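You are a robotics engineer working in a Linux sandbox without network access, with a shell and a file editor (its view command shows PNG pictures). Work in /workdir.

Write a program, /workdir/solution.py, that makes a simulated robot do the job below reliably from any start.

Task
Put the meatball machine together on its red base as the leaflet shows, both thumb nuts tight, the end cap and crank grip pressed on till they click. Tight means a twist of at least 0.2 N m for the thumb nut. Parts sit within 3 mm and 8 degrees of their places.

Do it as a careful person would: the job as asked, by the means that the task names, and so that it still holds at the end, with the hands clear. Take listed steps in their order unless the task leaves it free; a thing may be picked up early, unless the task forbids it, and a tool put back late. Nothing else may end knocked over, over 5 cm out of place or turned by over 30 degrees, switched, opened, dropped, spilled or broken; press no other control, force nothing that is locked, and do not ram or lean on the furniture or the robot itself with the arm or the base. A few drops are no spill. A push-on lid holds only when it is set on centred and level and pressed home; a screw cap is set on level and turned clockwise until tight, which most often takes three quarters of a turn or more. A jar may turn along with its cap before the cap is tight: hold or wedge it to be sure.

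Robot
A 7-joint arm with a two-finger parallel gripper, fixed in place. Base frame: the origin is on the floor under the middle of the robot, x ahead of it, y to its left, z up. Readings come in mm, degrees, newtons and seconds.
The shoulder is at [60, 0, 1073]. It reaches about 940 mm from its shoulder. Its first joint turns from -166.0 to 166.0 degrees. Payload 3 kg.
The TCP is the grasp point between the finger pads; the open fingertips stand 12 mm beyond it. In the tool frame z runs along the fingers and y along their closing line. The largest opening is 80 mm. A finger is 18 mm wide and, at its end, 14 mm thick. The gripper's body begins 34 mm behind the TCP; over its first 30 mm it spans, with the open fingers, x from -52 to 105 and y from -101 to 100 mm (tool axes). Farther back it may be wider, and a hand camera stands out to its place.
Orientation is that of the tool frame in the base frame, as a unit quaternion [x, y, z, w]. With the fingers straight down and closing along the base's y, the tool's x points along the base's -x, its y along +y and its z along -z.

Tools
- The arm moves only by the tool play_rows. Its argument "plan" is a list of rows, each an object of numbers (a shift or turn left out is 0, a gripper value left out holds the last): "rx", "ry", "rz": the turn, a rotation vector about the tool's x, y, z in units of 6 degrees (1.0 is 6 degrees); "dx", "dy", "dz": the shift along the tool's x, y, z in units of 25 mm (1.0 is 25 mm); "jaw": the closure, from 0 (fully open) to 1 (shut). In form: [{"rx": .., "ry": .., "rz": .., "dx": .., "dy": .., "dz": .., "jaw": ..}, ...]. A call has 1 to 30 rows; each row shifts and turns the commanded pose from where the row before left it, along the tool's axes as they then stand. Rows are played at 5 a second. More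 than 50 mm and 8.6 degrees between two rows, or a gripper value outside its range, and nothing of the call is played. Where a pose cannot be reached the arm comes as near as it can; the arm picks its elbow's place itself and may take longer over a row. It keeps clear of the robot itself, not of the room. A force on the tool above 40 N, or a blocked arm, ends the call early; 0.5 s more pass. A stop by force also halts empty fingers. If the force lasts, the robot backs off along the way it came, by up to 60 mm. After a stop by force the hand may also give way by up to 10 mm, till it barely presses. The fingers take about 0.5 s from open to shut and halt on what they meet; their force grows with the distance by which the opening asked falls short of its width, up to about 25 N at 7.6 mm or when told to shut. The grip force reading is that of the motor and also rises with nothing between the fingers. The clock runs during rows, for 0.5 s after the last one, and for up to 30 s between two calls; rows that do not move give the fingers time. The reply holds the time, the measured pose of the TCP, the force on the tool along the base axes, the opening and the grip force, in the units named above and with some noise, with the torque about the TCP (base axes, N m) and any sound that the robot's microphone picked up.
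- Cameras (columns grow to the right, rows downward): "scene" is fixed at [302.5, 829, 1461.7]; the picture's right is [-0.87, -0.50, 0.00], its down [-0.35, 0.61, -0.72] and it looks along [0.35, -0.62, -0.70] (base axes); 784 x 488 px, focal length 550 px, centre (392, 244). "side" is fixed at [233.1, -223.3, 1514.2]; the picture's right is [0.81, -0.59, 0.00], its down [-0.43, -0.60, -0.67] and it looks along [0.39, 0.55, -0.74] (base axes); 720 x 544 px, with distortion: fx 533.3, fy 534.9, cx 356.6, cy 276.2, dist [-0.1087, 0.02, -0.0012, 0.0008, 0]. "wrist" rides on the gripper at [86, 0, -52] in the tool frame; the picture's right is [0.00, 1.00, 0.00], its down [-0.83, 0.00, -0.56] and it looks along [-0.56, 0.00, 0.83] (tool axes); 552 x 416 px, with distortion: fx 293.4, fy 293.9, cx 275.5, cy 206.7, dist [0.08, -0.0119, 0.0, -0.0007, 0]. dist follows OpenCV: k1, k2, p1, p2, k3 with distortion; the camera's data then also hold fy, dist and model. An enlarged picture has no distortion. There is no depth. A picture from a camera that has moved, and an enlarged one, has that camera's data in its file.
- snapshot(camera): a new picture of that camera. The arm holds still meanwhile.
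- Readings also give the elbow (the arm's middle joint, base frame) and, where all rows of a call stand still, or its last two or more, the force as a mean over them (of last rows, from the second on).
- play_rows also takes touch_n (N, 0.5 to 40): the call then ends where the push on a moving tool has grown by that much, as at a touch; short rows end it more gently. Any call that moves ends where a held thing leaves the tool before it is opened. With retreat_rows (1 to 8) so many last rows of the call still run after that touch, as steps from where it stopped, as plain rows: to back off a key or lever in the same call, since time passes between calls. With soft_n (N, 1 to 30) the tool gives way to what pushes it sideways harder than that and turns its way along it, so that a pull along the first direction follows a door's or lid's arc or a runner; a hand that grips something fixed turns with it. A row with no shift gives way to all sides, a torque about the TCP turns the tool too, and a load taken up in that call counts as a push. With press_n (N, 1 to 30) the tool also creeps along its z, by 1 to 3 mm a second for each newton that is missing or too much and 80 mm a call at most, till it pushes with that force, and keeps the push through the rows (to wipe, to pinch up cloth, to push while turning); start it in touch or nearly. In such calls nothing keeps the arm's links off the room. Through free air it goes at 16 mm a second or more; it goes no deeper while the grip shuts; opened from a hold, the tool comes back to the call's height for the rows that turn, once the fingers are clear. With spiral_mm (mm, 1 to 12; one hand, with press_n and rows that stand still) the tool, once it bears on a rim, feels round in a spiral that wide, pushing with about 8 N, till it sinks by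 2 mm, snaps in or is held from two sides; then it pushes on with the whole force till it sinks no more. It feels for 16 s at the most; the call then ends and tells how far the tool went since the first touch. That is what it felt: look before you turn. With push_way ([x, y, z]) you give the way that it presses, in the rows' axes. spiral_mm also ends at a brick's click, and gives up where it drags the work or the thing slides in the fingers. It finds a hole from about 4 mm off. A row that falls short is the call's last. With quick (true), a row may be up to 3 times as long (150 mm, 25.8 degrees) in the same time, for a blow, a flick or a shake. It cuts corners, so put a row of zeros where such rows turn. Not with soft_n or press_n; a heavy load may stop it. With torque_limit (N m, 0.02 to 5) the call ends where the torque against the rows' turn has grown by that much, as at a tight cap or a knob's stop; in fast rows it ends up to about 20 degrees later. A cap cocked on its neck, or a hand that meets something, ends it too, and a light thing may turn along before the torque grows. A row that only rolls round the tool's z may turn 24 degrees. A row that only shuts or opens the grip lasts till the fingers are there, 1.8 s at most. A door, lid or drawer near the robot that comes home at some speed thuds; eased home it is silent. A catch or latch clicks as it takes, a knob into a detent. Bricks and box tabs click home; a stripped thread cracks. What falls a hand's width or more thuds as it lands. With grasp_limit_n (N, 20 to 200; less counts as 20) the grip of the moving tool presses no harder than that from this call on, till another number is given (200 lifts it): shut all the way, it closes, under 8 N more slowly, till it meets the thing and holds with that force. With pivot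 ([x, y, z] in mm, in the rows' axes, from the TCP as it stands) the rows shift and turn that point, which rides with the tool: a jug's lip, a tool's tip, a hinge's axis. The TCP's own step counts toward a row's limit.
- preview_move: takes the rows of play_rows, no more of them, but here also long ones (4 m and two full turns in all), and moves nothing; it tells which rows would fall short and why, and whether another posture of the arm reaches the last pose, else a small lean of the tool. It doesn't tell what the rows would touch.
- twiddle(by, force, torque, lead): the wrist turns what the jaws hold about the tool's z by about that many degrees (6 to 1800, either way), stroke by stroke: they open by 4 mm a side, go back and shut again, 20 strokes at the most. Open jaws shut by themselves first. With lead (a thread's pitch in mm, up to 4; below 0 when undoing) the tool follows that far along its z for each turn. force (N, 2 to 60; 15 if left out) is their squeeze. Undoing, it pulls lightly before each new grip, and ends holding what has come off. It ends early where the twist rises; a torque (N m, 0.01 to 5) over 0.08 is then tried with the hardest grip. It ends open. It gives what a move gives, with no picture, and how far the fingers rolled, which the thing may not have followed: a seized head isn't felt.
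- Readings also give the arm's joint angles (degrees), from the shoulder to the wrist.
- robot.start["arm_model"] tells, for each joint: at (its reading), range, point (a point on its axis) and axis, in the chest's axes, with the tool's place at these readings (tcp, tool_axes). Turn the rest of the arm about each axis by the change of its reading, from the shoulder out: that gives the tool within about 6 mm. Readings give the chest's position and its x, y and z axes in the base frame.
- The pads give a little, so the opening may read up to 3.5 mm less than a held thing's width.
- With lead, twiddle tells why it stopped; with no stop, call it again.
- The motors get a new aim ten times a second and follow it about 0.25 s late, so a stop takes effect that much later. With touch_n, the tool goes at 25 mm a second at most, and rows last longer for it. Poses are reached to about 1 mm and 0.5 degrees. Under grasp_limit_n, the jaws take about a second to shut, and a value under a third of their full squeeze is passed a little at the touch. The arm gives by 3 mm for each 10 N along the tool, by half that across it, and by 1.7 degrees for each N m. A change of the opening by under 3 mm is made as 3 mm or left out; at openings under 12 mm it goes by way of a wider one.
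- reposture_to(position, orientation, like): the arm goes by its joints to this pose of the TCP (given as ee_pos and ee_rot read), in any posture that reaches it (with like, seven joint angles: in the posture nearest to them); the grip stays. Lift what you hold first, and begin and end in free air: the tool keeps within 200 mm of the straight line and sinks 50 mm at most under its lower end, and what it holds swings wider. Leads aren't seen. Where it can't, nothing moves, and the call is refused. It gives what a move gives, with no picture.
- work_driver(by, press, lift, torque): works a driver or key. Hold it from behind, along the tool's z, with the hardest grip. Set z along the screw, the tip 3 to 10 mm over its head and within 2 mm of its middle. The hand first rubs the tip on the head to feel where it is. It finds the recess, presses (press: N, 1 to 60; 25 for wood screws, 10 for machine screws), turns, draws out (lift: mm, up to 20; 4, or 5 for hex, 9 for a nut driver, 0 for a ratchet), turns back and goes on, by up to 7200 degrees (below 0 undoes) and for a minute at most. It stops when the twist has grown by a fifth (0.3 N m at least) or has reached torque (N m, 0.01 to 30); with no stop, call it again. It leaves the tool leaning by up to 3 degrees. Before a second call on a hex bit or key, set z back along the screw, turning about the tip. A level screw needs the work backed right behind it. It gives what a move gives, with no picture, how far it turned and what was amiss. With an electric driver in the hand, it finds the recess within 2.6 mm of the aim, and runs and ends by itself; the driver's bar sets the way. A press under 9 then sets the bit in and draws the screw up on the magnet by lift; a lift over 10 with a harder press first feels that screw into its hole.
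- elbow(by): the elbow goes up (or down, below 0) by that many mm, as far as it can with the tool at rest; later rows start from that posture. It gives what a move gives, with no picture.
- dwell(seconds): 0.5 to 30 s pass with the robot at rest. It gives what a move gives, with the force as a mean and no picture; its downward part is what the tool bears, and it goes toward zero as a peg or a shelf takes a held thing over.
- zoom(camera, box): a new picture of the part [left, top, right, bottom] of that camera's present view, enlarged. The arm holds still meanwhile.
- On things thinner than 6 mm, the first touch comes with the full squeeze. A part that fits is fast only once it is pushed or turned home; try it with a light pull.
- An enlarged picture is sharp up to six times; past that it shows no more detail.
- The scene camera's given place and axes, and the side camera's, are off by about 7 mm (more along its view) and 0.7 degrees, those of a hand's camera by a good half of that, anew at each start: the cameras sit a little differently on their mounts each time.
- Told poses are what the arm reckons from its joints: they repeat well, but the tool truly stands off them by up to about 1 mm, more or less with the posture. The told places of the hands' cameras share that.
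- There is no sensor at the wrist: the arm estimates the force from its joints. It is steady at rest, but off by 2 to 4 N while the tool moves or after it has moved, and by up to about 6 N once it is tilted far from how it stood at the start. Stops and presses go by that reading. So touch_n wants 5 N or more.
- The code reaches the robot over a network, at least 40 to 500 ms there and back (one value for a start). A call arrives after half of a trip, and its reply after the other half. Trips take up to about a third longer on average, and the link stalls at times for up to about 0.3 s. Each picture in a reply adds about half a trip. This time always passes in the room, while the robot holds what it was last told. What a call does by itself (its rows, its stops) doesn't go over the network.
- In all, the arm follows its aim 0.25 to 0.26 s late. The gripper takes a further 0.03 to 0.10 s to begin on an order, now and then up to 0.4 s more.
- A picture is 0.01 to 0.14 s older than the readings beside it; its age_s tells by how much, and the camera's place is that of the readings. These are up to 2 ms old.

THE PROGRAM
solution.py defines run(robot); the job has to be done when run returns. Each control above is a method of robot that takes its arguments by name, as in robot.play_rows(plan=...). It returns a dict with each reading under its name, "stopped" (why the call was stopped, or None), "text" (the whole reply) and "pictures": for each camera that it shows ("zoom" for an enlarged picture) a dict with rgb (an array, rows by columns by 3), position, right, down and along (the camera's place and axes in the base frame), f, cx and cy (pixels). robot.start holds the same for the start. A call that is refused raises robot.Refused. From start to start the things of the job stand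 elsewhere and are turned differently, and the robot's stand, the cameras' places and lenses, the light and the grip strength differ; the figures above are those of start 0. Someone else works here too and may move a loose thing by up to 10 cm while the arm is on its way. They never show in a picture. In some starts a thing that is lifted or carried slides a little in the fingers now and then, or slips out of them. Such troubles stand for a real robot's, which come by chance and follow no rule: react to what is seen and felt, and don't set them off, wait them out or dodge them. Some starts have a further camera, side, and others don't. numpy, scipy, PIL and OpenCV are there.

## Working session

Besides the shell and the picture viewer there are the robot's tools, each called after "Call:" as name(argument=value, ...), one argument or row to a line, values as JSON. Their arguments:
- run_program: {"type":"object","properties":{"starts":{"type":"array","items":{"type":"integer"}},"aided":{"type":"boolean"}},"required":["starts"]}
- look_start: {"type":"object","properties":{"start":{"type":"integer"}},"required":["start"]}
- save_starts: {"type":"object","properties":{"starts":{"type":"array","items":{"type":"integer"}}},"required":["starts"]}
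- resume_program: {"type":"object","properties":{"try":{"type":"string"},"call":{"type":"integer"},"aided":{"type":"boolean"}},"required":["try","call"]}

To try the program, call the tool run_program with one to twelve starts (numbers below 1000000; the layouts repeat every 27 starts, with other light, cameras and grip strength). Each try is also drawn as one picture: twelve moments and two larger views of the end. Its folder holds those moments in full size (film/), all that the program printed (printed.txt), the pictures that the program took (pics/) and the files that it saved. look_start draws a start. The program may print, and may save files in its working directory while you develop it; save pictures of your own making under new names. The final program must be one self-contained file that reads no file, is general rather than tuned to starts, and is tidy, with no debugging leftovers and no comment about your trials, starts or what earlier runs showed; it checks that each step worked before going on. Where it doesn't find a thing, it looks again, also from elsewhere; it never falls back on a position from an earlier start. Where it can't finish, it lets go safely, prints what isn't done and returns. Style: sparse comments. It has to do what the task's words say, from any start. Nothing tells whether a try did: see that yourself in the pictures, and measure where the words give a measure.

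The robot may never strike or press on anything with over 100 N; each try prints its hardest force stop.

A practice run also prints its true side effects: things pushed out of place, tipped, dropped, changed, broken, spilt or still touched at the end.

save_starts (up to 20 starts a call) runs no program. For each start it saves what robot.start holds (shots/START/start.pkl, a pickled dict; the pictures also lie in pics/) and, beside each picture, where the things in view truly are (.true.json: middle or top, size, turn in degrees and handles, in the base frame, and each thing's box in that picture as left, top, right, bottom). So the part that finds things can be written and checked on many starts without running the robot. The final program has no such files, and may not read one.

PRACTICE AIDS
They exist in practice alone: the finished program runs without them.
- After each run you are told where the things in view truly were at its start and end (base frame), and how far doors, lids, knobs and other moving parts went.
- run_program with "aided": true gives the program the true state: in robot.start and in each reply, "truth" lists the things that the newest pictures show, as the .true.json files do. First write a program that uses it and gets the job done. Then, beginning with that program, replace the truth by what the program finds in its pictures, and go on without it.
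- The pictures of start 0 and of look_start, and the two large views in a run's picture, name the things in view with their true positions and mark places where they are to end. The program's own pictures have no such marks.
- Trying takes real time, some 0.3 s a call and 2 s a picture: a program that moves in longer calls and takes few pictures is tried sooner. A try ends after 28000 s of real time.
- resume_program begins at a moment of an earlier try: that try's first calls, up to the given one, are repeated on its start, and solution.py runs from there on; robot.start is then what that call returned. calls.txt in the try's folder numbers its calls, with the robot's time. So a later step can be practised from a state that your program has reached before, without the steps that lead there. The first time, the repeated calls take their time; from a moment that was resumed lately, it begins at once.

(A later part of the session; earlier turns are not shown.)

```bash
cd /workdir/dev && wc -l p[0-9]*.py d_*.py && cat p0_head.py p1_solids.py p2_parts.py
```

```text
    86 p0_head.py
   195 p1_solids.py
   135 p2_parts.py
   107 p3_view.py
    33 p4a_base.py
    99 p4b_fit.py
   202 p4c_search.py
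    99 p5_kin.py
   137 p6_world.py
   228 p6b_plan.py
   215 p7_arm.py
   348 p8_job.py
    49 d_exp.py
    16 d_leaf.py
   102 d_log.py
    24 d_survey.py
  2075 total
"""Puts the meatball machine together. Lengths are in mm, angles in degrees, poses are 4x4 matrices."""
import collections
import contextlib
import copy
import functools
import itertools
import math

import cv2
import numpy as np
from scipy.spatial.transform import Rotation

EX, EY, EZ = np.eye(3)


def unit(v):
    v = np.asarray(v, float)
    return v / np.maximum(np.linalg.norm(v, axis=-1, keepdims=True), 1e-12)


def frame(rot=None, at=(0, 0, 0)):
    pose = np.eye(4)
    if rot is not None:
        pose[:3, :3] = rot
    pose[:3, 3] = at
    return pose


def shift(x, y=None, z=None):
    return frame(at=x if y is None else (x, y, z))


def spin(vector):
    return frame(cv2.Rodrigues(np.asarray(vector, float))[0])


def turn(axis, degrees):
    return spin(unit(axis) * math.radians(degrees))


def inv(pose):
    return frame(pose[:3, :3].T, -pose[:3, :3].T @ pose[:3, 3])


def apply(pose, points):
    return np.asarray(points, float) @ pose[:3, :3].T + pose[:3, 3]


def rotvec(pose):
    return Rotation.from_matrix(pose[:3, :3]).as_rotvec()


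def angle(a, b):
    return math.degrees(math.acos(np.clip(unit(a) @ unit(b), -1, 1)))


def swing(a, b):
    """The shortest turn that takes direction a to direction b."""
    axis = np.cross(a, b)
    if np.linalg.norm(axis) < 1e-9:
        axis = np.cross(a, EX if abs(a[0]) < 0.9 else EY)
    return turn(axis, angle(a, b))


def about(point, pose):
    return shift(point) @ pose @ shift(-np.asarray(point, float))


def blend(a, b, share):
    pose = a @ spin(rotvec(inv(a) @ b) * share)
    pose[:3, 3] = a[:3, 3] + (b[:3, 3] - a[:3, 3]) * share
    return pose


def gap(a, b):
    return np.linalg.norm(a[:3, 3] - b[:3, 3]), math.degrees(np.linalg.norm(rotvec(inv(a) @ b)))


def heading(pose):
    return math.degrees(math.atan2(pose[1, 0], pose[0, 0]))


def wrap(degrees, period=360):
    return (degrees + period / 2) % period - period / 2


# ---------------------------------------------------------------- solids

def within(points, lo, hi):
    for axis in (2, 0, 1):
        column = points[:, axis]
        points = points[(column > lo[axis]) & (column < hi[axis])]
    return points


def segment_points(a, b, step):
    a, b = np.asarray(a, float), np.asarray(b, float)
    n = max(1, round(np.linalg.norm(b - a) / step))
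    return a + ((np.arange(n) + 0.5) / n)[:, None] * (b - a), np.tile(unit(b - a), (n, 1))


class Lathe:
    """A solid of revolution about z. Its (r, z) outline runs outward along the bottom, then up."""
    CELL, RIM = 0.1, 4

    def __init__(self, outline, at=(0, 0), smooth=()):
        self.outline, self.at, self.smooth = np.array(outline, float), np.array([*at, 0.0]), smooth
        self.radius, self.top = self.outline.max(0)
        self.bottom = self.outline[:, 1].min()
        self.lo = self.at + (-self.radius, -self.radius, self.bottom)
        self.hi = self.at + (self.radius, self.radius, self.top)
        self.corner = np.array([-self.radius - self.RIM, self.bottom - self.RIM])
        size = np.array([2 * self.radius, self.top - self.bottom]) + 2 * self.RIM
        mask = np.zeros((size[::-1] / self.CELL).astype(int) + 1, np.uint8)
        for side in (1, -1):
            cv2.fillPoly(mask, [np.round((self.outline * (side, 1) - self.corner) / self.CELL).astype(np.int32)], 1)
        self.table = self.CELL * (cv2.distanceTransform(1 - mask, cv2.DIST_L2, 5)
                                  - np.maximum(cv2.distanceTransform(mask, cv2.DIST_L2, 5) - 1, 0))

    def distance(self, p):
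        r, z = np.hypot(p[..., 0] - self.at[0], p[..., 1] - self.at[1]), p[..., 2]
        rc = np.minimum(r, self.radius + self.RIM - self.CELL)
        zc = np.clip(z, self.bottom - self.RIM, self.top + self.RIM - self.CELL)
        near = self.table[((zc - self.corner[1]) / self.CELL + 0.5).astype(int),
                          ((rc - self.corner[0]) / self.CELL + 0.5).astype(int)]
        return near + np.hypot(r - rc, z - zc)

    def creases(self, step):
        for i, (r, z) in enumerate(self.outline):
            if r > 0 and i not in self.smooth:
                a = np.linspace(0, 2 * np.pi, max(8, round(2 * np.pi * r / step)), endpoint=False)
                yield (self.at + np.c_[r * np.cos(a), r * np.sin(a), np.full(len(a), z)],
                       np.c_[-np.sin(a), np.cos(a), 0 * a])

    def limbs(self, eye, step):
        x, y, height = eye - self.at
        for (r0, z0), (r1, z1) in zip(self.outline, np.roll(self.outline, -1, 0)):
            if z1 - z0 < max(0.5, step / 2):
                continue
            cosine = (r0 + (r0 - r1) / (z1 - z0) * (z0 - height)) / max(math.hypot(x, y), 1e-6)
            if abs(cosine) < 0.98:
                for side in (1, -1):
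                    a = math.atan2(y, x) + side * math.acos(cosine)
                    c, s = math.cos(a), math.sin(a)
                    yield segment_points(self.at + (r0 * c, r0 * s, z0), self.at + (r1 * c, r1 * s, z1), step)


class Block:
    def __init__(self, lo, hi):
        self.lo, self.hi = np.array(lo, float), np.array(hi, float)

    def distance(self, p):
        d = np.abs(p - (self.lo + self.hi) / 2) - (self.hi - self.lo) / 2
        x, y, z = d[..., 0], d[..., 1], d[..., 2]
        outside = np.sqrt(np.maximum(x, 0) ** 2 + np.maximum(y, 0) ** 2 + np.maximum(z, 0) ** 2)
        return outside + np.minimum(np.maximum(np.maximum(x, y), z), 0)

    def creases(self, step):
        for axis in range(3):
            for picks in ((0, 0), (0, 1), (1, 0), (1, 1)):
                a = np.where(np.insert(picks, axis, 0), self.hi, self.lo)
                yield segment_points(a, np.where(np.insert(picks, axis, 1), self.hi, self.lo), step)

    def limbs(self, eye, step):
        return ()


class Flight:
    """The right-handed blade of an auger."""

    def __init__(self, radius, start, pitch, turns, thickness, phase):
        self.radius, self.start, self.pitch, self.turns = radius, start, pitch, turns
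        self.half, self.phase = thickness / 2, math.radians(phase)
        self.lo = np.array([-radius, -radius, start - self.half])
        self.hi = np.array([radius, radius, start + pitch * turns + self.half])

    def distance(self, p):
        share = (np.arctan2(p[..., 1], p[..., 0]) - self.phase) / (2 * np.pi) % 1
        lap = np.clip(np.round((p[..., 2] - self.start) / self.pitch - share), 0, np.floor(self.turns - share))
        off = np.abs(p[..., 2] - self.start - (lap + share) * self.pitch) - self.half
        out = np.hypot(p[..., 0], p[..., 1]) - self.radius
        return np.hypot(np.maximum(off, 0), np.maximum(out, 0)) + np.minimum(np.maximum(off, out), 0)

    def creases(self, step):
        t = np.linspace(1e-3, self.turns - 1e-3, round(2 * np.pi * self.radius * self.turns / step))
        a = 2 * np.pi * t + self.phase
        along = unit(np.c_[-np.sin(a), np.cos(a), np.full(len(t), self.pitch / (2 * np.pi * self.radius))])
        for side in (self.half, -self.half):
            rim = np.c_[self.radius * np.cos(a), self.radius * np.sin(a), self.start + t * self.pitch + side]
            yield rim, along
            for end in rim[[0, -1]]:
                yield segment_points(end * (0, 0, 1), end, step)

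    def limbs(self, eye, step):
        return ()


class Shape:
    def __init__(self, solids, holes=()):
        self.solids, self.holes = solids, holes
        self.lo = np.min([s.lo for s in solids], 0)
        self.hi = np.max([s.hi for s in solids], 0)
        self.middle = (self.lo + self.hi) / 2
        self.reach = np.linalg.norm(self.hi - self.lo) / 2
        self.cache = {}

    def distance(self, p):
        d = self.solids[0].distance(p)
        for solid in self.solids[1:]:
            d = np.minimum(d, solid.distance(p))
        for hole in self.holes:
            d = np.maximum(d, -hole.distance(p))
        return d

    def nearest(self, points, cap):
        """The least distance of some points from the solids, up to a cap."""
        points = within(points, self.lo - cap, self.hi + cap)
        if self.holes or not len(points):
            return self.distance(points).min(initial=cap)
        for solid in self.solids:
            near = within(points, solid.lo - cap, solid.hi + cap)
            if len(near):
                cap = min(cap, solid.distance(near).min())
        return cap

    def normals(self, points):
        return unit(np.stack([self.distance(points + e) - self.distance(points - e) for e in 0.3 * np.eye(3)], -1))

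    def skin(self, step=3.0):
        """Points all over the surface."""
        if ('skin', step) not in self.cache:
            grids = [np.stack(np.meshgrid(*(np.linspace(a - 0.4, b + 0.4, int((b - a) / step) + 2)
                                            for a, b in zip(s.lo, s.hi))), -1).reshape(-1, 3) for s in self.solids]
            points = np.concatenate([g[np.abs(s.distance(g)) < 0.6 * step] for g, s in zip(grids, self.solids)])
            points -= self.normals(points) * self.distance(points)[:, None]
            self.cache['skin', step] = points[np.abs(self.distance(points)) < 0.3]
        return self.cache['skin', step]

    def on_skin(self, pieces):
        pieces = list(pieces) or [(np.zeros((0, 3)), np.zeros((0, 3)))]
        points, tangents = (np.concatenate(c) for c in zip(*pieces))
        keep = np.abs(self.distance(points)) < 0.25
        return points[keep], tangents[keep]

    def edges(self, eye, step):
        """Points on the creases and on the limbs seen from the eye, with their tangents."""
        if step not in self.cache:
            self.cache[step] = self.on_skin(c for s in (*self.solids, *self.holes) for c in s.creases(step))
        limbs = self.on_skin(c for s in self.solids for c in s.limbs(eye, step))
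        return (np.concatenate(c) for c in zip(self.cache[step], limbs))

    def sketch(self, way, count=64):
        """A fixed number of the edge points, and their tangents, that show from about this direction."""
        key = tuple(np.round(way * 5).astype(int))
        if key not in self.cache:
            eye = self.middle + 500 * unit(key)
            points, tangents = self.edges(eye, 1.0)
            keep = np.flatnonzero(np.abs(tangents @ unit(key)) < 0.95)[::max(1, len(points) // 500)]
            keep = keep[~self.hides(points[keep], eye)]
            self.cache[key] = np.array([points, tangents])[:, keep[np.linspace(0, len(keep) - 1, count).astype(int)]]
        return self.cache[key]

    def hides(self, points, eye):
        """Which points have this shape between them and the eye."""
        rays = unit(eye - points)
        with np.errstate(divide='ignore', invalid='ignore'):
            ends = (np.array([self.lo, self.hi])[:, None] - points) / rays
        t = np.maximum(np.nanmax(ends.min(0), 1), 0.3)
        last = np.minimum(np.nanmin(ends.max(0), 1), np.linalg.norm(eye - points, axis=1))
        hidden = np.zeros(len(points), bool)
        live = np.flatnonzero(t < last)
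        for i in range(60):
            if not len(live):
                break
            d = self.distance(points[live] + rays[live] * t[live, None])
            hidden[live] = d < -0.12
            t[live] += np.maximum(d, 0.5 + 0.08 * i)
            live = live[(d >= -0.12) & (t[live] < last[live])]
        return hidden


# ---------------------------------------------------------------- the kit
# The base's frame: origin under its middle, x toward the right post, y away from the label.

POST = 66
BOARD_HEIGHT = 750
DOWN = frame(np.diag([-1.0, 1, -1]))


def rod(radius, bottom, top, at=(0, 0)):
    return Lathe([(0, bottom), (radius, bottom), (radius, top), (0, top)], at)


def tube(inner, outer, bottom, top, at=(0, 0)):
    return Lathe([(inner, bottom), (outer, bottom), (outer, top), (inner, top)], at)


def plate(half_width, middle, end):
    def hole(radius, x):
        r = radius + 1
        return Lathe([(0, -1), (r, -1), (r, 0), (radius, 1), (radius, 7), (r, 8), (r, 9), (0, 9)], (x, 0))
    return Shape([Block((-80, -half_width, 0), (80, half_width, 8))], [hole(middle, 0), hole(end, POST), hole(end, -POST)])


BASE = Shape([Block((-90, -55, 0), (90, 55, 13.5)),
              Lathe([(27, 13), (31.5, 13), (31.5, 16.5), (28.5, 16.5), (27, 15)]),
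              *(Lathe([(0, 13), (9, 13), (9, 71.6), (6, 71.6), (6, 167), (5, 168), (3, 168), (3, 187.5), (2, 189), (0, 189)],
                      (x, 0)) for x in (POST, -POST))])
BOARD = Shape([Block((-360, -195, -10), (360, 125, 0))])
RED_DRAWINGS = np.array([(-161, 197), (-83, 198), (2, 197), (82, 153), (-79, 107), (82, 108), (162, 112), (31, 85), (82, 69),
                         (162, 48), (82, 23), (-160, 18), (-89, 15), (-18, 12)])
HOLDERS = Shape([tube(20.5, 24.5, 0, 18, (-230, -145)), tube(20.5, 24.5, 0, 30, (-230, -35)), rod(15, 0, 8, (-310, -145)),
                 rod(5, 0, 10, (160, -60)), Block((166, 15, 0), (174, 55, 8)), Block((216, 15, 0), (224, 55, 8)),
                 *(Block((x - 4, y - w, 0), (x + 4, y + w, 12)) for x in (-45, 45) for y, w in ((-107, 27), (-173, 14)))])

SHAPES = {
    'catch cup': Shape([Lathe([(0, 0), (24.8, 0), (28, 34), (26.9, 34), (23.9, 2), (0, 2)])]),
    'carrier plate': plate(27, 20.6, 6.45),
    'nozzle': Shape([Lathe([(9.4, 0), (12.6, 0), (20, 10.5), (20, 16), (28, 16), (28, 32), (25.9, 32), (24.5, 30.5),
                            (24.5, 20.4), (16.9, 20.4), (16.9, 16)])]),
    'die plate': Shape([tube(18.5, 23.9, 0, 4), Lathe([(3.6, 0), (8, 0), (8, 18), (5, 18), (3.6, 16.6)]),
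                        *(Block(lo, hi) for a, b in ((7, 20), (-20, -7))
                          for lo, hi in (((a, -3, 0), (b, 3, 3.9)), ((-3, a, 0), (3, b, 3.9))))]),
    'barrel': Shape([Lathe([(21.4, 0), (23, 0), (23.9, 1.7), (23.9, 50.3), (23, 52), (21.4, 52), (20.6, 51), (20.6, 1)])]),
    'feed spindle': Shape([Lathe([(0, 0), (1.4, 0), (3, 4), (3, 9.2), (6, 9.2), (6, 99), (2.9, 99), (2.9, 119), (2.1, 120),
                                  (0, 120)]), Block((-3.9, -3.9, 99), (3.9, 3.9, 109)), Flight(19.6, 12.7, 17, 2.25, 3.2, 0)]),
    'hopper': Shape([Lathe([(25.4, 0), (27.5, 0), (27.5, 11), (47, 24), (47, 31), (43.9, 31), (43.9, 24.7), (20.6, 10.4),
                            (20.6, 8.5), (24.6, 8.5), (24.6, 1)])]),
    'bridge bar': plate(14, 9, 3.45),
    'bearing bush': Shape([Lathe([(6.4, 0), (8.7, 0), (8.7, 7), (12, 7), (12, 24), (7, 24), (6.4, 23.2)])]),
    'thumb nut': Shape([Lathe([(3.2, 0), (8, 0), (8, 4), (12.3, 4), (12.3, 14), (3.2, 14)])]),
    'crank': Shape([Block((-10.8, -10.8, 0), (10.8, 10.8, 10)), Block((10, -7.6, 0.1), (73.6, 7.6, 8.3)),
                    Lathe([(0, 8), (3.9, 8), (3.9, 33), (3, 34.2), (0, 34.2)], (65, 0))],
                   [Block((-4.7, -4.7, -0.2), (4.7, 4.7, 10.2))]),
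    'end cap': Shape([Lathe([(4.3, 0), (9, 0), (9, 13), (6, 16), (0, 16), (0, 11), (3, 11), (3, 1.3)])]),
    'crank grip': Shape([Lathe([(5.4, 0), (10, 0), (10, 26), (11.4, 32), (10.5, 39), (6.1, 42), (0, 42), (0, 25), (4, 25),
                                (4, 1.4)], smooth=(2, 3))]),
}
ROUND = ('catch cup', 'nozzle', 'barrel', 'hopper', 'bearing bush', 'thumb nut', 'end cap', 'crank grip')
FLAT = ('crank', 'carrier plate', 'bridge bar')
REVERSIBLE = ('barrel', 'carrier plate', 'bridge bar')
# Where the board has a holder for a part.
HOMES = {'carrier plate': (0, -107, 11.5), 'bridge bar': (0, -173, 11.5), 'feed spindle': (-230, -35, 0)}
COLOURS = {'die plate': 'brass', 'bearing bush': 'brass', 'end cap': 'red', 'bridge bar': 'red',
           'thumb nut': 'black', 'crank grip': 'black'}
# Tilts, and rolls about the part's own axis, in which it is looked for: the usual ones, then the others.
RESTS = {
    'hopper': (((0, 8), (0,)), ((16, 24, 32, 150, 160, 170, 180), (0,))),
    'die plate': (((0, 14), (0, 30, 60)), ((28, 42, 90, 140, 155, 170), (0, 30, 60))),
    'nozzle': (((0, 12), (0,)), ((24, 36, 48, 60, 75, 90, 110, 165, 180), (0,))),
    'barrel': (((0, 12), (0,)), ((24, 78, 90, 102), (0,))),
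    'catch cup': (((0, 12), (0,)), ((24, 36, 72, 84, 96, 165, 180), (0,))),
    'bearing bush': (((0,), (0,)), ((25, 70, 90, 110, 155, 180), (0,))),
    'thumb nut': (((0,), (0,)), ((25, 60, 90, 155, 180), (0,))),
    'end cap': (((0, 90), (0,)), ((25, 60, 120, 155, 180), (0,))),
    'crank grip': (((0, 86), (0,)), ((20, 68, 104, 180), (0,))),
    'crank': (((0,), (0,)), ((-20, -10, 0, 10, 20), (0, 90, 180, 270))),
    'feed spindle': (((0, 100), (0, 90, 180, 270)), ((15, 80, 90, 110), (0, 90, 180, 270))),
    'carrier plate': (((0,), (0,)), ((0, 10), (-20, 0, 20, 90))),
    'bridge bar': (((0,), (0,)), ((0, 10), (-20, 0, 20, 90))),
}
# Tilts in which a part can be laid aside, where there is another than upright.
STANCES = {'catch cup': (0, 85), 'nozzle': (0, 67), 'barrel': (0, 90), 'feed spindle': (101,), 'bearing bush': (0, 90),
           'thumb nut': (0, 90), 'end cap': (0, 90), 'crank grip': (0, 87)}

# Where the pads can bear on a part: its width there, and the strip's range in x and z, in a frame whose y crosses it.
Strip = collections.namedtuple('Strip', 'width x z cost at tilts', defaults=(0, np.eye(4), range(-170, 181, 10)))


def endwise(length, radius):
    return Strip(length, (0, 0), (-radius, radius), 4, shift(0, 0, length / 2) @ turn(EX, 90), (0,))


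STRIPS = {
    'catch cup': [Strip(55.5, (0, 0), (18, 34)), Strip(4, (0, 0), (20, 34), 3, shift(0, 26.3, 0)), endwise(34, 24)],
    'carrier plate': [Strip(8.5, (0, 0), (0, 8), 0, shift(0, 22.75, 0), range(-40, 41, 10)),
                      Strip(54, (-60, 60), (0, 8), 0, tilts=range(-40, 41, 10))],
    'nozzle': [Strip(56, (0, 0), (16, 32)), Strip(5.4, (0, 0), (21, 32), 3, shift(0, 25.3, 0))],
    'die plate': [Strip(16, (0, 0), (5, 18)), Strip(47.8, (0, 0), (0, 4))],
    'barrel': [Strip(47.8, (0, 0), (10, 51)), Strip(5.6, (0, 0), (36, 51), 3, shift(0, 21.1, 0)), endwise(52, 23)],
    'feed spindle': [Strip(12, (0, 0), (56, 99)), Strip(6, (0, 0), (111, 119), 3), Strip(39.2, (0, 0), (20, 42), 5),
                     *(Strip(width, (0, 0), (-3, 3), 7, shift(0, 0, 32) @ turn(EX, skew))
                       for width, skew in ((47, 22), (47, -22), (51, 45), (51, -45)))],
    'hopper': [Strip(4, (0, 0), (24.5, 31), 0, shift(0, 45, 0))],
    'bridge bar': [Strip(28, (-60, 60), (0, 8), tilts=range(-40, 41, 10))],
    'bearing bush': [Strip(24, (0, 0), (7, 24)), endwise(24, 8)],
    'thumb nut': [Strip(24.6, (0, 0), (4, 14)), endwise(14, 8)],
    'crank': [*(Strip(width, x, z, 0, turn(EZ, yaw), range(-60, 61, 10))
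                for yaw, sign in ((0, 1), (180, -1))
                for width, x, z in ((15, sorted((20 * sign, 50 * sign)), (0, 8)), (21.6, (-7, 8), (0, 10)))),
              *(Strip(7.8, (0, 0), (16, 33), 4, shift(65, 0, 0) @ turn(EZ, yaw), range(-100, 101, 20)) for yaw in range(0, 360, 45))],
    'end cap': [Strip(18, (0, 0), (0, 13)), endwise(16, 6)],
    'crank grip': [Strip(20, (0, 0), (2, 26)), Strip(22.4, (0, 0), (29, 39)), endwise(42, 6)],
}
BALANCE = {'feed spindle': (0, 0, 48), 'crank': (28, 0, 6)}

# The leaflet's steps: each part's seat on the base, and the heights at which it begins to fit onto other parts.
Step = collections.namedtuple('Step', 'seat gates')
STEPS = {
    'catch cup': Step((0, 0, 15.5), {'base': 17}),
    'carrier plate': Step((0, 0, 71.6), {'base': 189}),
    'nozzle': Step((0, 0, 63.6), {'carrier plate': 79.6}),
    'die plate': Step((0, 0, 84), {'nozzle': 95.6}),
    'barrel': Step((0, 0, 88), {'nozzle': 95.6}),
    'feed spindle': Step((0, 0, 92), {'barrel': 135}),
    'hopper': Step((0, 0, 131.5), {'barrel': 140}),
    'bridge bar': Step((0, 0, 168), {'feed spindle': 205, 'base': 189}),
    'bearing bush': Step((0, 0, 169), {'feed spindle': 212, 'bridge bar': 176}),
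    'thumb nut 1': Step((POST, 0, 176), {'base': 189}),
    'thumb nut 2': Step((-POST, 0, 176), {'base': 189}),
    'crank': Step((0, 0, 193), {'feed spindle': 212}),
    'end cap': Step((0, 0, 203), {'feed spindle': 212}),
    'crank grip': Step((65, 0, 203), {'crank': 227}),
}
```

```bash
cd /workdir/dev && cat p3_view.py p4a_base.py
```

```text
# ---------------------------------------------------------------- fitting shapes to pictures

class Mount:
    """How a camera really sits, relative to its told pose."""

    def __init__(self):
        self.fix = np.eye(4)


class View:
    def __init__(self, picture, mount):
        self.mount = mount
        axes = np.array([picture['right'], picture['down'], picture['along']], float).T
        self.told = frame(Rotation.from_matrix(axes).as_matrix(), picture['position'])
        self.focal = np.array([picture['f'], picture.get('fy', picture['f'])], float)
        self.centre = np.array([picture['cx'], picture['cy']], float)
        self.rgb = np.ascontiguousarray(picture['rgb'][..., :3])
        if 'dist' in picture:
            matrix = np.array([[self.focal[0], 0, self.centre[0]], [0, self.focal[1], self.centre[1]], [0, 0, 1]])
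            self.rgb = cv2.undistort(self.rgb, matrix, np.array(picture['dist'], float))
        self.size = np.array(self.rgb.shape[1::-1])
        self.blockers = []
        image = np.log(cv2.GaussianBlur(self.rgb.astype(np.float32), (0, 0), 0.8) + 25)
        self.slopes = [cv2.Sobel(image, -1, 1 - k, k, ksize=3) / 8 for k in (0, 1)]
        self.grain = max(0.002, float(np.percentile(np.linalg.norm(self.slopes[0], axis=2), 40)))

    @property
    def pose(self):
        return self.told @ self.mount.fix

    def project(self, points):
        q = apply(inv(self.pose), points)
        return q[..., :2] / np.maximum(q[..., 2:], 1) * self.focal + self.centre, q[..., 2]

    def inside(self, uv, margin=2):
        return np.all((uv > margin) & (uv < self.size - 1 - margin), -1)

    def ray(self, uv):
        xy = (np.asarray(uv, float) - self.centre) / self.focal
        return np.concatenate([xy, np.ones_like(xy[..., :1])], -1) @ self.pose[:3, :3].T

    def onto(self, uv, height):
        rays = self.ray(uv)
        return self.pose[:3, 3] + rays * ((height - self.pose[2, 3]) / rays[..., 2:])

    def masked(self):
        """Which pixels the fingers cover."""
        mask = np.zeros(self.rgb.shape[:2], np.uint8)
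        for shape, pose in self.blockers:
            for solid in shape.solids:
                uv = self.project(apply(pose, list(itertools.product(*zip(solid.lo, solid.hi)))))[0]
                cv2.fillConvexPoly(mask, cv2.convexHull(np.round(uv).astype(np.int32)), 1)
        return cv2.dilate(mask, np.ones((9, 9), np.uint8))

    def outline(self, shape, pose, step, blockers=()):
        """The visible edge points of a shape: in space, in the picture, and their normals there."""
        eye = self.pose[:3, 3]
        own_eye = apply(inv(pose), eye)
        points, tangents = shape.edges(own_eye, step)
        uv, depth = self.project(apply(pose, points))
        keep = np.flatnonzero(self.inside(uv) & (depth > 10))
        keep = keep[~shape.hides(points[keep], own_eye)]
        points, tangents, uv = apply(pose, points[keep]), tangents[keep] @ pose[:3, :3].T, uv[keep]
        keep = np.linalg.norm(np.cross(tangents, unit(points - eye)), axis=1) > 0.3
        for other, where in (*blockers, *self.blockers):
            keep[keep] = ~other.hides(apply(inv(where), points[keep]), apply(inv(where), eye))
        points, uv = points[keep], uv[keep]
        along = unit(self.project(points + 0.1 * tangents[keep])[0] - uv)
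        return points, uv, along[:, ::-1] * (1, -1)

    def contrast(self, uv, normals, offsets):
        """How sharply the picture changes across each edge, at some offsets along its normal."""
        at = (uv[:, None] + normals[:, None] * offsets[:, None]).astype(np.float32)
        gx, gy = (cv2.remap(s, at, None, cv2.INTER_LINEAR) for s in self.slopes)
        nx, ny = normals[:, 0, None, None], normals[:, 1, None, None]
        across = np.linalg.norm(gx * nx + gy * ny, axis=2)
        return np.maximum(across - np.linalg.norm(gx * ny - gy * nx, axis=2), 0)

    def match(self, uv, normals, reach):
        """For each edge point the offsets in pixels to the clearest edges near it, and their clearness."""
        stride = max(1.0, reach / 30)
        offsets = np.arange(-math.ceil(reach / stride) - 1, math.ceil(reach / stride) + 2) * stride
        g = self.contrast(uv, normals, offsets)
        left, mid, right = g[:, :-2], g[:, 1:-1], g[:, 2:]
        clear = self.clearness(mid) * (mid >= left) * (mid > right)
        pick = np.arange(len(uv))[:, None], np.argsort(-clear, 1)[:, :4]
        nudge = 0.5 * (left[pick] - right[pick]) / np.minimum(left[pick] - 2 * mid[pick] + right[pick], -1e-9)
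        return offsets[1:-1][pick[1]] + stride * np.clip(nudge, -0.5, 0.5), clear[pick]

    def clearness(self, contrast):
        return np.clip((contrast - 1.5 * self.grain) / (contrast + 3 * self.grain + 0.01), 0, 1)

    def evidence(self, items, reach, blockers=()):
        """Rows of: an edge point, the way in which it is measured, its length, and four misses in mm with their clearness."""
        rows = [np.zeros((0, 15))]
        for k, (shape, pose) in enumerate(items):
            step = float(np.clip(round(shape.reach / 14), 1, 3))
            points, uv, normals = self.outline(shape, pose, step, (*items[:k], *items[k + 1:], *blockers))
            if len(points):
                q = apply(inv(self.pose), points)
                scale = self.focal[0] / q[:, 2:]
                offsets, clear = self.match(uv, normals, max(2.0, reach * np.median(scale)))
                ways = np.c_[normals, -np.sum(normals * q[:, :2], 1) / q[:, 2]] @ self.pose[:3, :3].T
                rows.append(np.c_[points, ways, np.full(len(q), step), offsets / scale, clear])
        return np.concatenate(rows)


def tints(rgb):
    """How red, how brassy and how blue each pixel is."""
    r, g, b = np.moveaxis(np.log(rgb.astype(np.float32) + 6), -1, 0)
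    return r - np.maximum(g, b), np.minimum(r, g) - b, b - r


def find_base(views):
    """A rough pose of the red base, from where the pictures show it and the blue board around it."""
    cell = 5
    x, y = np.meshgrid(np.arange(-700, 1300, cell), np.arange(-1200, 1200, cell))
    grid = np.dstack([x, y, np.full(x.shape, BOARD_HEIGHT + 8)])
    red, blue = np.zeros((2, *x.shape), np.float32)
    for view in views:
        uv, depth = view.project(grid)
        redness, _, blueness = tints(cv2.remap(view.rgb, uv.astype(np.float32), None, cv2.INTER_LINEAR))
        seen = view.inside(uv) & (depth > 50)
        red += seen * (redness > 0.5)
        blue += seen * (blueness > 0.33)
    red, blue = np.sqrt(red), np.sqrt(blue)
    patch = np.dstack(np.meshgrid(*[np.arange(-430, 431, cell)] * 2, [0]))
    best = (0, None)
    for yaw in range(0, 360, 3):
        pose = turn(EZ, yaw)
        p = apply(inv(pose), patch)
        plinth, board = (np.all((p > s.lo)[..., :2] & (p < s.hi)[..., :2], -1).astype(np.float32) for s in (BASE, BOARD))
        score = (np.maximum(cv2.filter2D(red - blue, -1, plinth / plinth.sum()), 0)
                 * cv2.filter2D(blue, -1, board / board.sum()) * (grid @ pose[:3, 1] > 0))
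        at = np.unravel_index(score.argmax(), score.shape)
        if score[at] > best[0]:
            best = score[at], shift(x[at], y[at], BOARD_HEIGHT) @ pose
    return best[1] if best[0] > 0.2 else None
```

```bash
cd /workdir/dev && cat p4b_fit.py p4c_search.py
```

```text
def agreement(rows, moved, slack):
    """How well each edge point agrees with each of its matches, once it has moved so far along its way."""
    return rows[:, 11:15] / (1 + ((rows[:, 7:11] - moved[..., None]) / slack) ** 2) ** 2


def descend(rows, jac, prior, state, step, slacks):
    """Robust least squares for a step in the state, with the matches chosen anew in each round."""
    for slack in slacks:
        agree = agreement(rows, jac @ step, slack)
        pick = np.arange(len(rows)), agree.argmax(1)
        weight = agree[pick] * rows[:, 6] / (0.3 + 2 * slack ** 2)
        step = np.linalg.solve(np.diag(prior) + jac.T @ (jac * weight[:, None]),
                               jac.T @ (weight * rows[:, 7:11][pick]) - prior * state)
    return step


def sweep(rows, ways, spread, slack):
    """The shift within twice the spread with which most edges agree."""
    keep = slice(None, None, len(rows) // 500 + 1)
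    counts = np.minimum(2 * np.array(spread) // slack, 7).astype(int)
    shifts = np.array(list(itertools.product(*(np.arange(-n, n + 1) * 2 * s / max(n, 1) for n, s in zip(counts, spread)))))
    score = agreement(rows[keep].astype(np.float32), (shifts @ ways[keep].T).astype(np.float32), slack).max(2) @ rows[keep, 6]
    return shifts[np.argmax(score * (1 - 0.02 * np.sum((shifts / spread) ** 2, 1)))]


def fit(items, views, spread, blockers=(), axes=None, play=0.5, fine=0.35):
    """The move that lays the edges of some shapes, as one body, on those in the pictures.

    spread is the expected error, in degrees about and mm along the axes; each view may be off by play mm."""
    axes = items[0][1] @ shift(items[0][0].middle) if axes is None else axes
    prior = 1 / np.r_[np.radians(spread[:3]), spread[3:], [play] * (3 * len(views))] ** 2
    state, move = np.zeros(len(prior)), np.eye(4)
    coarse = max(1.0, 0.35 * max(spread[3:]))
    passes = ((2.5 * max(1.5, *spread[3:]), coarse, 0.7 * coarse), (2.5 * coarse, coarse, 1.5 * fine), (5 * fine, 2 * fine, fine))
    for number, (reach, first, last) in enumerate(passes):
        found = [view.evidence([(shape, shift(off) @ move @ pose) for shape, pose in items], reach, blockers)
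                 for view, off in zip(views, state[6:].reshape(-1, 3))]
        rows = np.concatenate(found)
        if len(rows) < 5:
            break
        ways, owner = rows[:, 3:6], np.repeat(np.eye(len(views)), [len(f) for f in found], 0)
        jac = np.c_[np.cross(rows[:, :3] - apply(move, axes[:3, 3]), ways) @ axes[:3, :3], ways @ axes[:3, :3],
                    (owner[:, :, None] * ways[:, None]).reshape(len(rows), -1)]
        step = np.zeros(len(prior))
        if number == 0:
            step[3:6] = sweep(rows, jac[:, 3:6], spread[3:], coarse)
        state += descend(rows, jac, prior, state, step, np.geomspace(first, last, 8))
        move = axes @ shift(state[3:6]) @ spin(state[:3]) @ inv(axes)
    return move


def calibrate(items, views, mount):
    """Fits the poses of some shapes together with the camera's seat on the hand."""
    poses = [pose for _, pose in items]
    first_view = 6 + 6 * len(items)
    prior = 1 / np.r_[[0.01] * 3, [5] * 3, ([0.1] * 3 + [30] * 3) * len(items), [0.35] * (3 * len(views))] ** 2
    state = np.zeros(len(prior))
    for number, slack in enumerate((2, 1, 0.6, 0.4)):
        found, jacs = [], []
        for i, view in enumerate(views):
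            off = shift(state[first_view + 3 * i:][:3])
            placed = [(shape, off @ pose) for (shape, _), pose in zip(items, poses)]
            move = np.eye(4)
            if number == 0:
                axes = frame(view.pose[:3, :3], poses[0][:3, 3])
                move = fit(placed, [view], (0.5, 0.5, 1, 5, 5, 2), axes=axes, fine=0.6)
            for k, (shape, pose) in enumerate(placed):
                rows = view.evidence([(shape, move @ pose)], 2.5 * slack, placed[:k] + placed[k + 1:])
                points, ways = rows[:, :3], rows[:, 3:6]
                if number == 0:
                    rows[:, 11:15] = agreement(rows, np.zeros(1), 0.7)
                    rows[:, 7:11] += np.sum(ways * (points - apply(inv(move), points)), 1, keepdims=True)
                seen, jac = ways @ view.pose[:3, :3], np.zeros((len(rows), len(prior)))
                jac[:, :6] = -np.c_[np.cross(apply(inv(view.pose), points), seen), seen]
                jac[:, 6 + 6 * k:12 + 6 * k] = np.c_[np.cross(points - pose[:3, 3], ways), ways]
                jac[:, first_view + 3 * i:first_view + 3 * i + 3] = ways
                found.append(rows)
                jacs.append(jac)
        step = descend(np.concatenate(found), np.concatenate(jacs), prior, state, 0 * state,
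                       np.geomspace(10 if number == 0 else slack, 0.6 * slack, 8))
        state += step
        mount.fix = mount.fix @ shift(step[3:6]) @ spin(step[:3])
        poses = [shift(d[3:]) @ about(pose[:3, 3], spin(d[:3])) @ pose
                 for pose, d in zip(poses, step[6:first_view].reshape(-1, 6))]
    return poses


def support(items, views, blockers=(), slack=1.0):
    """How much of some shapes' outline the pictures show: as a share, and the length in view in mm."""
    shown = length = 0
    for view in views:
        rows = view.evidence(items, 2 * slack, blockers)
        if len(rows) > 3:
            step = descend(rows, rows[:, 3:6], np.full(3, 4.0), np.zeros(3), np.zeros(3), [slack] * 3)
            shown += agreement(rows, rows[:, 3:6] @ step, slack).max(1) @ rows[:, 6]
            length += rows[:, 6].sum()
    return shown / max(length, 1), length


# ---------------------------------------------------------------- finding loose parts

def has_colour(rgb, colour):
    red, brass, blue = tints(rgb)
    if colour == 'red':
        return red > 0.6
    if colour == 'brass':
        return (brass > 0.25) & (red < 0.6)
    plain = (red < 0.3) & (brass < 0.3) & (blue < 0.3)
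    return plain & (rgb.max(-1) < 95) if colour == 'black' else plain


def colour_share(shape, pose, views, colour, blockers):
    shares = [np.ones(1, bool)]
    for view in views:
        eye, points = view.pose[:3, 3], shape.skin()[::len(shape.skin()) // 120 + 1]
        points = points[np.sum(shape.normals(points) * unit(apply(inv(pose), eye) - points), 1) > 0.4]
        points = apply(pose, points)
        for other, where in ((shape, pose), *blockers, *view.blockers):
            points = points[~other.hides(apply(inv(where), points), apply(inv(where), eye))]
        uv = view.project(points)[0]
        u, v = np.round(uv[view.inside(uv)]).astype(int).T
        shares.append(has_colour(view.rgb[v, u], colour))
    return np.concatenate(shares).mean()


def quality(kind, pose, views, blockers):
    """How well the pictures bear out that a part is there; about 0.6 when it is, under 0.35 when it isn't."""
    shape = SHAPES[kind]
    share, length = support([(shape, pose)], views, blockers)
    tint = colour_share(shape, pose, views, COLOURS.get(kind, 'plain'), blockers)
    return share * min(1, tint / (0.15 if kind == 'barrel' else 0.4)) * length / (length + 0.3 * shape.reach)


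def polish(kind, pose, views, blockers, spread=(8, 8, 8, 2, 2, 2), twins=False):
    """Fits a part, and with twins also the poses that look much like it. Returns the quality and the pose."""
    shape = SHAPES[kind]

    def fitted(start):
        pose = fit([(shape, start)], views, spread, blockers) @ start
        return quality(kind, pose, views, blockers), pose

    best = fitted(pose)
    if twins and best[0] > 0.25:
        turns = [turn(EX, 180)] * (kind not in REVERSIBLE) + [turn(axis, 12) for axis in (EX, EY, -EX, -EY)]
        turns += [turn(EZ, roll) for roll in {'feed spindle': range(45, 360, 45), 'die plate': (30, 60)}.get(kind, ())]
        for twin in turns:
            other = fitted(best[1] @ about(shape.middle, twin))
            best = other if other[0] > best[0] + 0.005 else best
    return best


class Chart:
    """A view's edges by direction, blurred, and without those of the things that are known."""
    BINS, GRID, PAD = 12, 1.5, 90

    def __init__(self, view, distance):
        self.view = view
        self.scale = min(1, distance / view.focal[0] / self.GRID)
        gx, gy = view.slopes
        a, b = np.sum(gx * gx - gy * gy, 2), np.sum(2 * gx * gy, 2)
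        power = np.hypot(a, b) + 1e-12
        clear = view.clearness(np.sqrt(power)) / power ** 2
        spread = cv2.getStructuringElement(cv2.MORPH_ELLIPSE, (2 * round(0.7 / self.scale) + 1,) * 2)
        maps = []
        for double in np.arange(self.BINS) * 2 * np.pi / self.BINS:
            along = np.maximum(a * math.cos(double) + b * math.sin(double), 0) ** 2 * clear
            small = cv2.resize(cv2.dilate(along, spread), None, fx=self.scale, fy=self.scale, interpolation=cv2.INTER_AREA)
            maps.append(cv2.GaussianBlur(small, (0, 0), 0.7))
        maps = np.array(maps)
        maps = np.maximum(maps - 0.7 * cv2.GaussianBlur(maps.mean(0), (0, 0), 4), 0)
        self.maps = np.pad((maps * 255).astype(np.uint8), ((0, 0), (self.PAD,) * 2, (self.PAD,) * 2))
        self.open = np.pad(1 - cv2.resize(view.masked(), maps.shape[:0:-1], interpolation=cv2.INTER_NEAREST), self.PAD)
        self.maps *= self.open
        self.coloured = self.maps

    def favour(self, colour):
        """Weighs the edges by whether that colour lies next to them."""
        mask = has_colour(self.view.rgb, colour).astype(np.float32)
        if colour == 'plain':
            mask += 0.5 * (tints(self.view.rgb)[2] >= 0.3)
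        mask = cv2.resize(mask, None, fx=self.scale, fy=self.scale, interpolation=cv2.INTER_AREA)
        self.coloured = (self.maps * np.pad(cv2.dilate(mask, np.ones((5, 5), np.uint8)), self.PAD)).astype(np.uint8)

    def pixels(self, points):
        return (self.view.project(points)[0] + 0.5) * self.scale - 0.5 + self.PAD

    def bins(self, along):
        return np.round(np.arctan2(along[..., 0], -along[..., 1]) / np.pi * self.BINS).astype(int) % self.BINS

    def cover(self, shape, pose, image):
        points = apply(pose, shape.skin())
        points = points[self.view.project(points)[1] > 10]
        if len(points):
            size = 2 * math.ceil(1.5 * self.scale * self.view.focal[0] / self.view.project(points)[1].min()) + 1
            u, v = np.clip(np.round(self.pixels(points)).astype(int), 0, np.array(image.shape[::-1]) - 1).T
            mask = np.zeros_like(image)
            mask[v, u] = 1
            image[cv2.dilate(mask, np.ones((size, size), np.uint8)) > 0] = 0

    def explain(self, shape, pose, solid=True):
        """Takes a thing's edges out, and dims what else its picture covers."""
        if solid:
            bare = np.ones_like(self.open)
            self.cover(shape, pose, bare)
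            self.maps[:, bare == 0] = self.maps[:, bare == 0] * 0.6
        _, uv, normals = self.view.outline(shape, pose, 1.5)
        for (u, v), k in zip(np.round(uv * self.scale).astype(int) + self.PAD, self.bins(normals[:, ::-1] * (1, -1))):
            self.maps[np.arange(k - 2, k + 3) % self.BINS, v - 2:v + 3, u - 2:u + 3] = 0

    def holds(self, point, margin):
        uv = np.round(self.pixels(point)).astype(int)
        return self.view.inside(self.view.project(point)[0], margin / self.scale) and self.open[uv[1], uv[0]]

    def patch(self, places):
        uv = np.round(self.pixels(places)).astype(int)
        return uv, uv.min(0), np.ptp(uv, axis=0) + 1

    def busy(self, places):
        _, (u, v), (w, h) = self.patch(places)
        return np.count_nonzero(self.coloured[:, v:v + h, u:u + w].max(0) > 90)

    def scores(self, shape, rests, places):
        """For each way of resting and each place, how much of the shape's outline is there."""
        middle = places.mean(0)
        eyes = unit(self.view.pose[:3, 3] - middle) @ rests[:, :3, :3]
        sketch = np.array([shape.sketch(eye) for eye in eyes]) @ rests[:, None, :3, :3].transpose(0, 1, 3, 2)
        points = sketch[:, 0] + rests[:, None, :3, 3] + middle
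        at = self.pixels(points)
        bins = self.bins(self.pixels(points + 0.1 * sketch[:, 1]) - at)
        uv, corner, size = self.patch(places)
        windows = np.lib.stride_tricks.sliding_window_view(self.coloured, size[::-1], (1, 2))
        at = np.clip(np.round(at - self.pixels(middle) + corner).astype(int), 0, np.array(windows.shape[2:0:-1]) - 1)
        sums = np.array([windows[k, p[:, 1], p[:, 0]].sum(0, dtype=np.uint16).ravel() for k, p in zip(bins, at)])
        return sums[:, (uv - corner) @ (1, size[0])] * np.float32(1 / 255 / at.shape[1])


@functools.cache
def rests_of(kind, usual):
    """Ways in which a part may lie, as poses with its middle over the origin and its lowest point at zero."""
    shape, (tilts, rolls) = SHAPES[kind], RESTS[kind][not usual]
    rests = []
    for tilt, roll in itertools.product(tilts, rolls):
        if tilt == 0 and roll and kind not in FLAT:
            continue
        count = shape.reach * (math.sin(math.radians(tilt)) if kind in ROUND else 1)
        for yaw in np.linspace(0, 360, max(1, round(count)), endpoint=False):
            pose = turn(EZ, yaw) @ turn(EY, tilt) @ turn(EX if kind in FLAT else EZ, roll) @ shift(-shape.middle)
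            rests.append(shift(0, 0, -apply(pose, shape.skin())[:, 2].min()) @ pose)
    return np.array(rests)


def candidates(kind, rests, charts, cells, count):
    """The likeliest poses of a part in some cells, each given as the places in it."""
    found = []
    for chart in charts:
        chart.favour(COLOURS.get(kind, 'plain'))
    for places in cells:
        middle = places.mean(0)
        seeing = sorted((c for c in charts if c.holds(middle, 5)), key=lambda c: np.linalg.norm(c.view.pose[:3, 3] - middle))[:4]
        if sum(c.busy(places) > 15 for c in seeing) < max(2, len(seeing) - 1):
            continue
        for stance in np.unique(np.round(rests[:, 2, 2])):
            some = rests[np.round(rests[:, 2, 2]) == stance]
            score = sum(c.scores(SHAPES[kind], some, places) for c in seeing) / (len(seeing) + 0.3)
            rest, place = np.unravel_index(score.argmax(), score.shape)
            found.append((score[rest, place], shift(places[place]) @ some[rest]))
    return sorted(found, key=lambda f: -f[0])[:count]


def seek(world, names, views, cells):
    """Looks for parts, the plainest to see first, and enters those that are found in the world."""
    middle = np.mean([c[0] for c in cells], 0)
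    charts = [Chart(v, min(np.linalg.norm(v.pose[:3, 3] - middle), 1.2 * (v.pose[2, 3] - middle[2]))) for v in views]
    for chart in charts:
        chart.explain(BOARD, world.base, False)
        for shape, pose in world.things():
            chart.explain(shape, pose, shape is not HOLDERS)
    for usual, count, enough in ((True, 5, 0.45), (False, 8, 0.4), (False, 16, 0.33)):
        for name in sorted(names, key=lambda n: list(RESTS).index(kind_of(n))):
            if name in world.poses:
                continue
            kind, things = kind_of(name), world.things()
            rests = rests_of(kind, True) if usual else np.concatenate([rests_of(kind, True), rests_of(kind, False)])
            starts = [pose for _, pose in candidates(kind, rests, charts, cells, count)]
            starts += [world.base @ shift(HOMES[kind]) @ turn(EZ, roll) for roll in RESTS[kind][0][1] if kind in HOMES]
            tried = [polish(kind, pose, views, things) for pose in starts]
            tried = [t for t in tried if world.has_room_for(SHAPES[kind], t[1])]
            if tried:
                worth, pose = polish(kind, max(tried, key=lambda t: t[0])[1], views, things, twins=True)
                if worth > enough and world.has_room_for(SHAPES[kind], pose):
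                    upturned = kind in REVERSIBLE and pose[2, 2] < -0.2
                    world.poses[name] = pose @ about(SHAPES[kind].middle, turn(EX, 180 * upturned))
                    for chart in charts:
                        chart.explain(SHAPES[kind], pose, True)


def cells_over(base, lo, hi, heights=range(-10, 15, 4), size=60):
    block = np.array(list(itertools.product(*[np.arange(0, size, 2.5)] * 2, heights)))
    return [apply(base, block + (x, y, 0)) for x in np.arange(lo[0], hi[0], size) for y in np.arange(lo[1], hi[1], size)]
```

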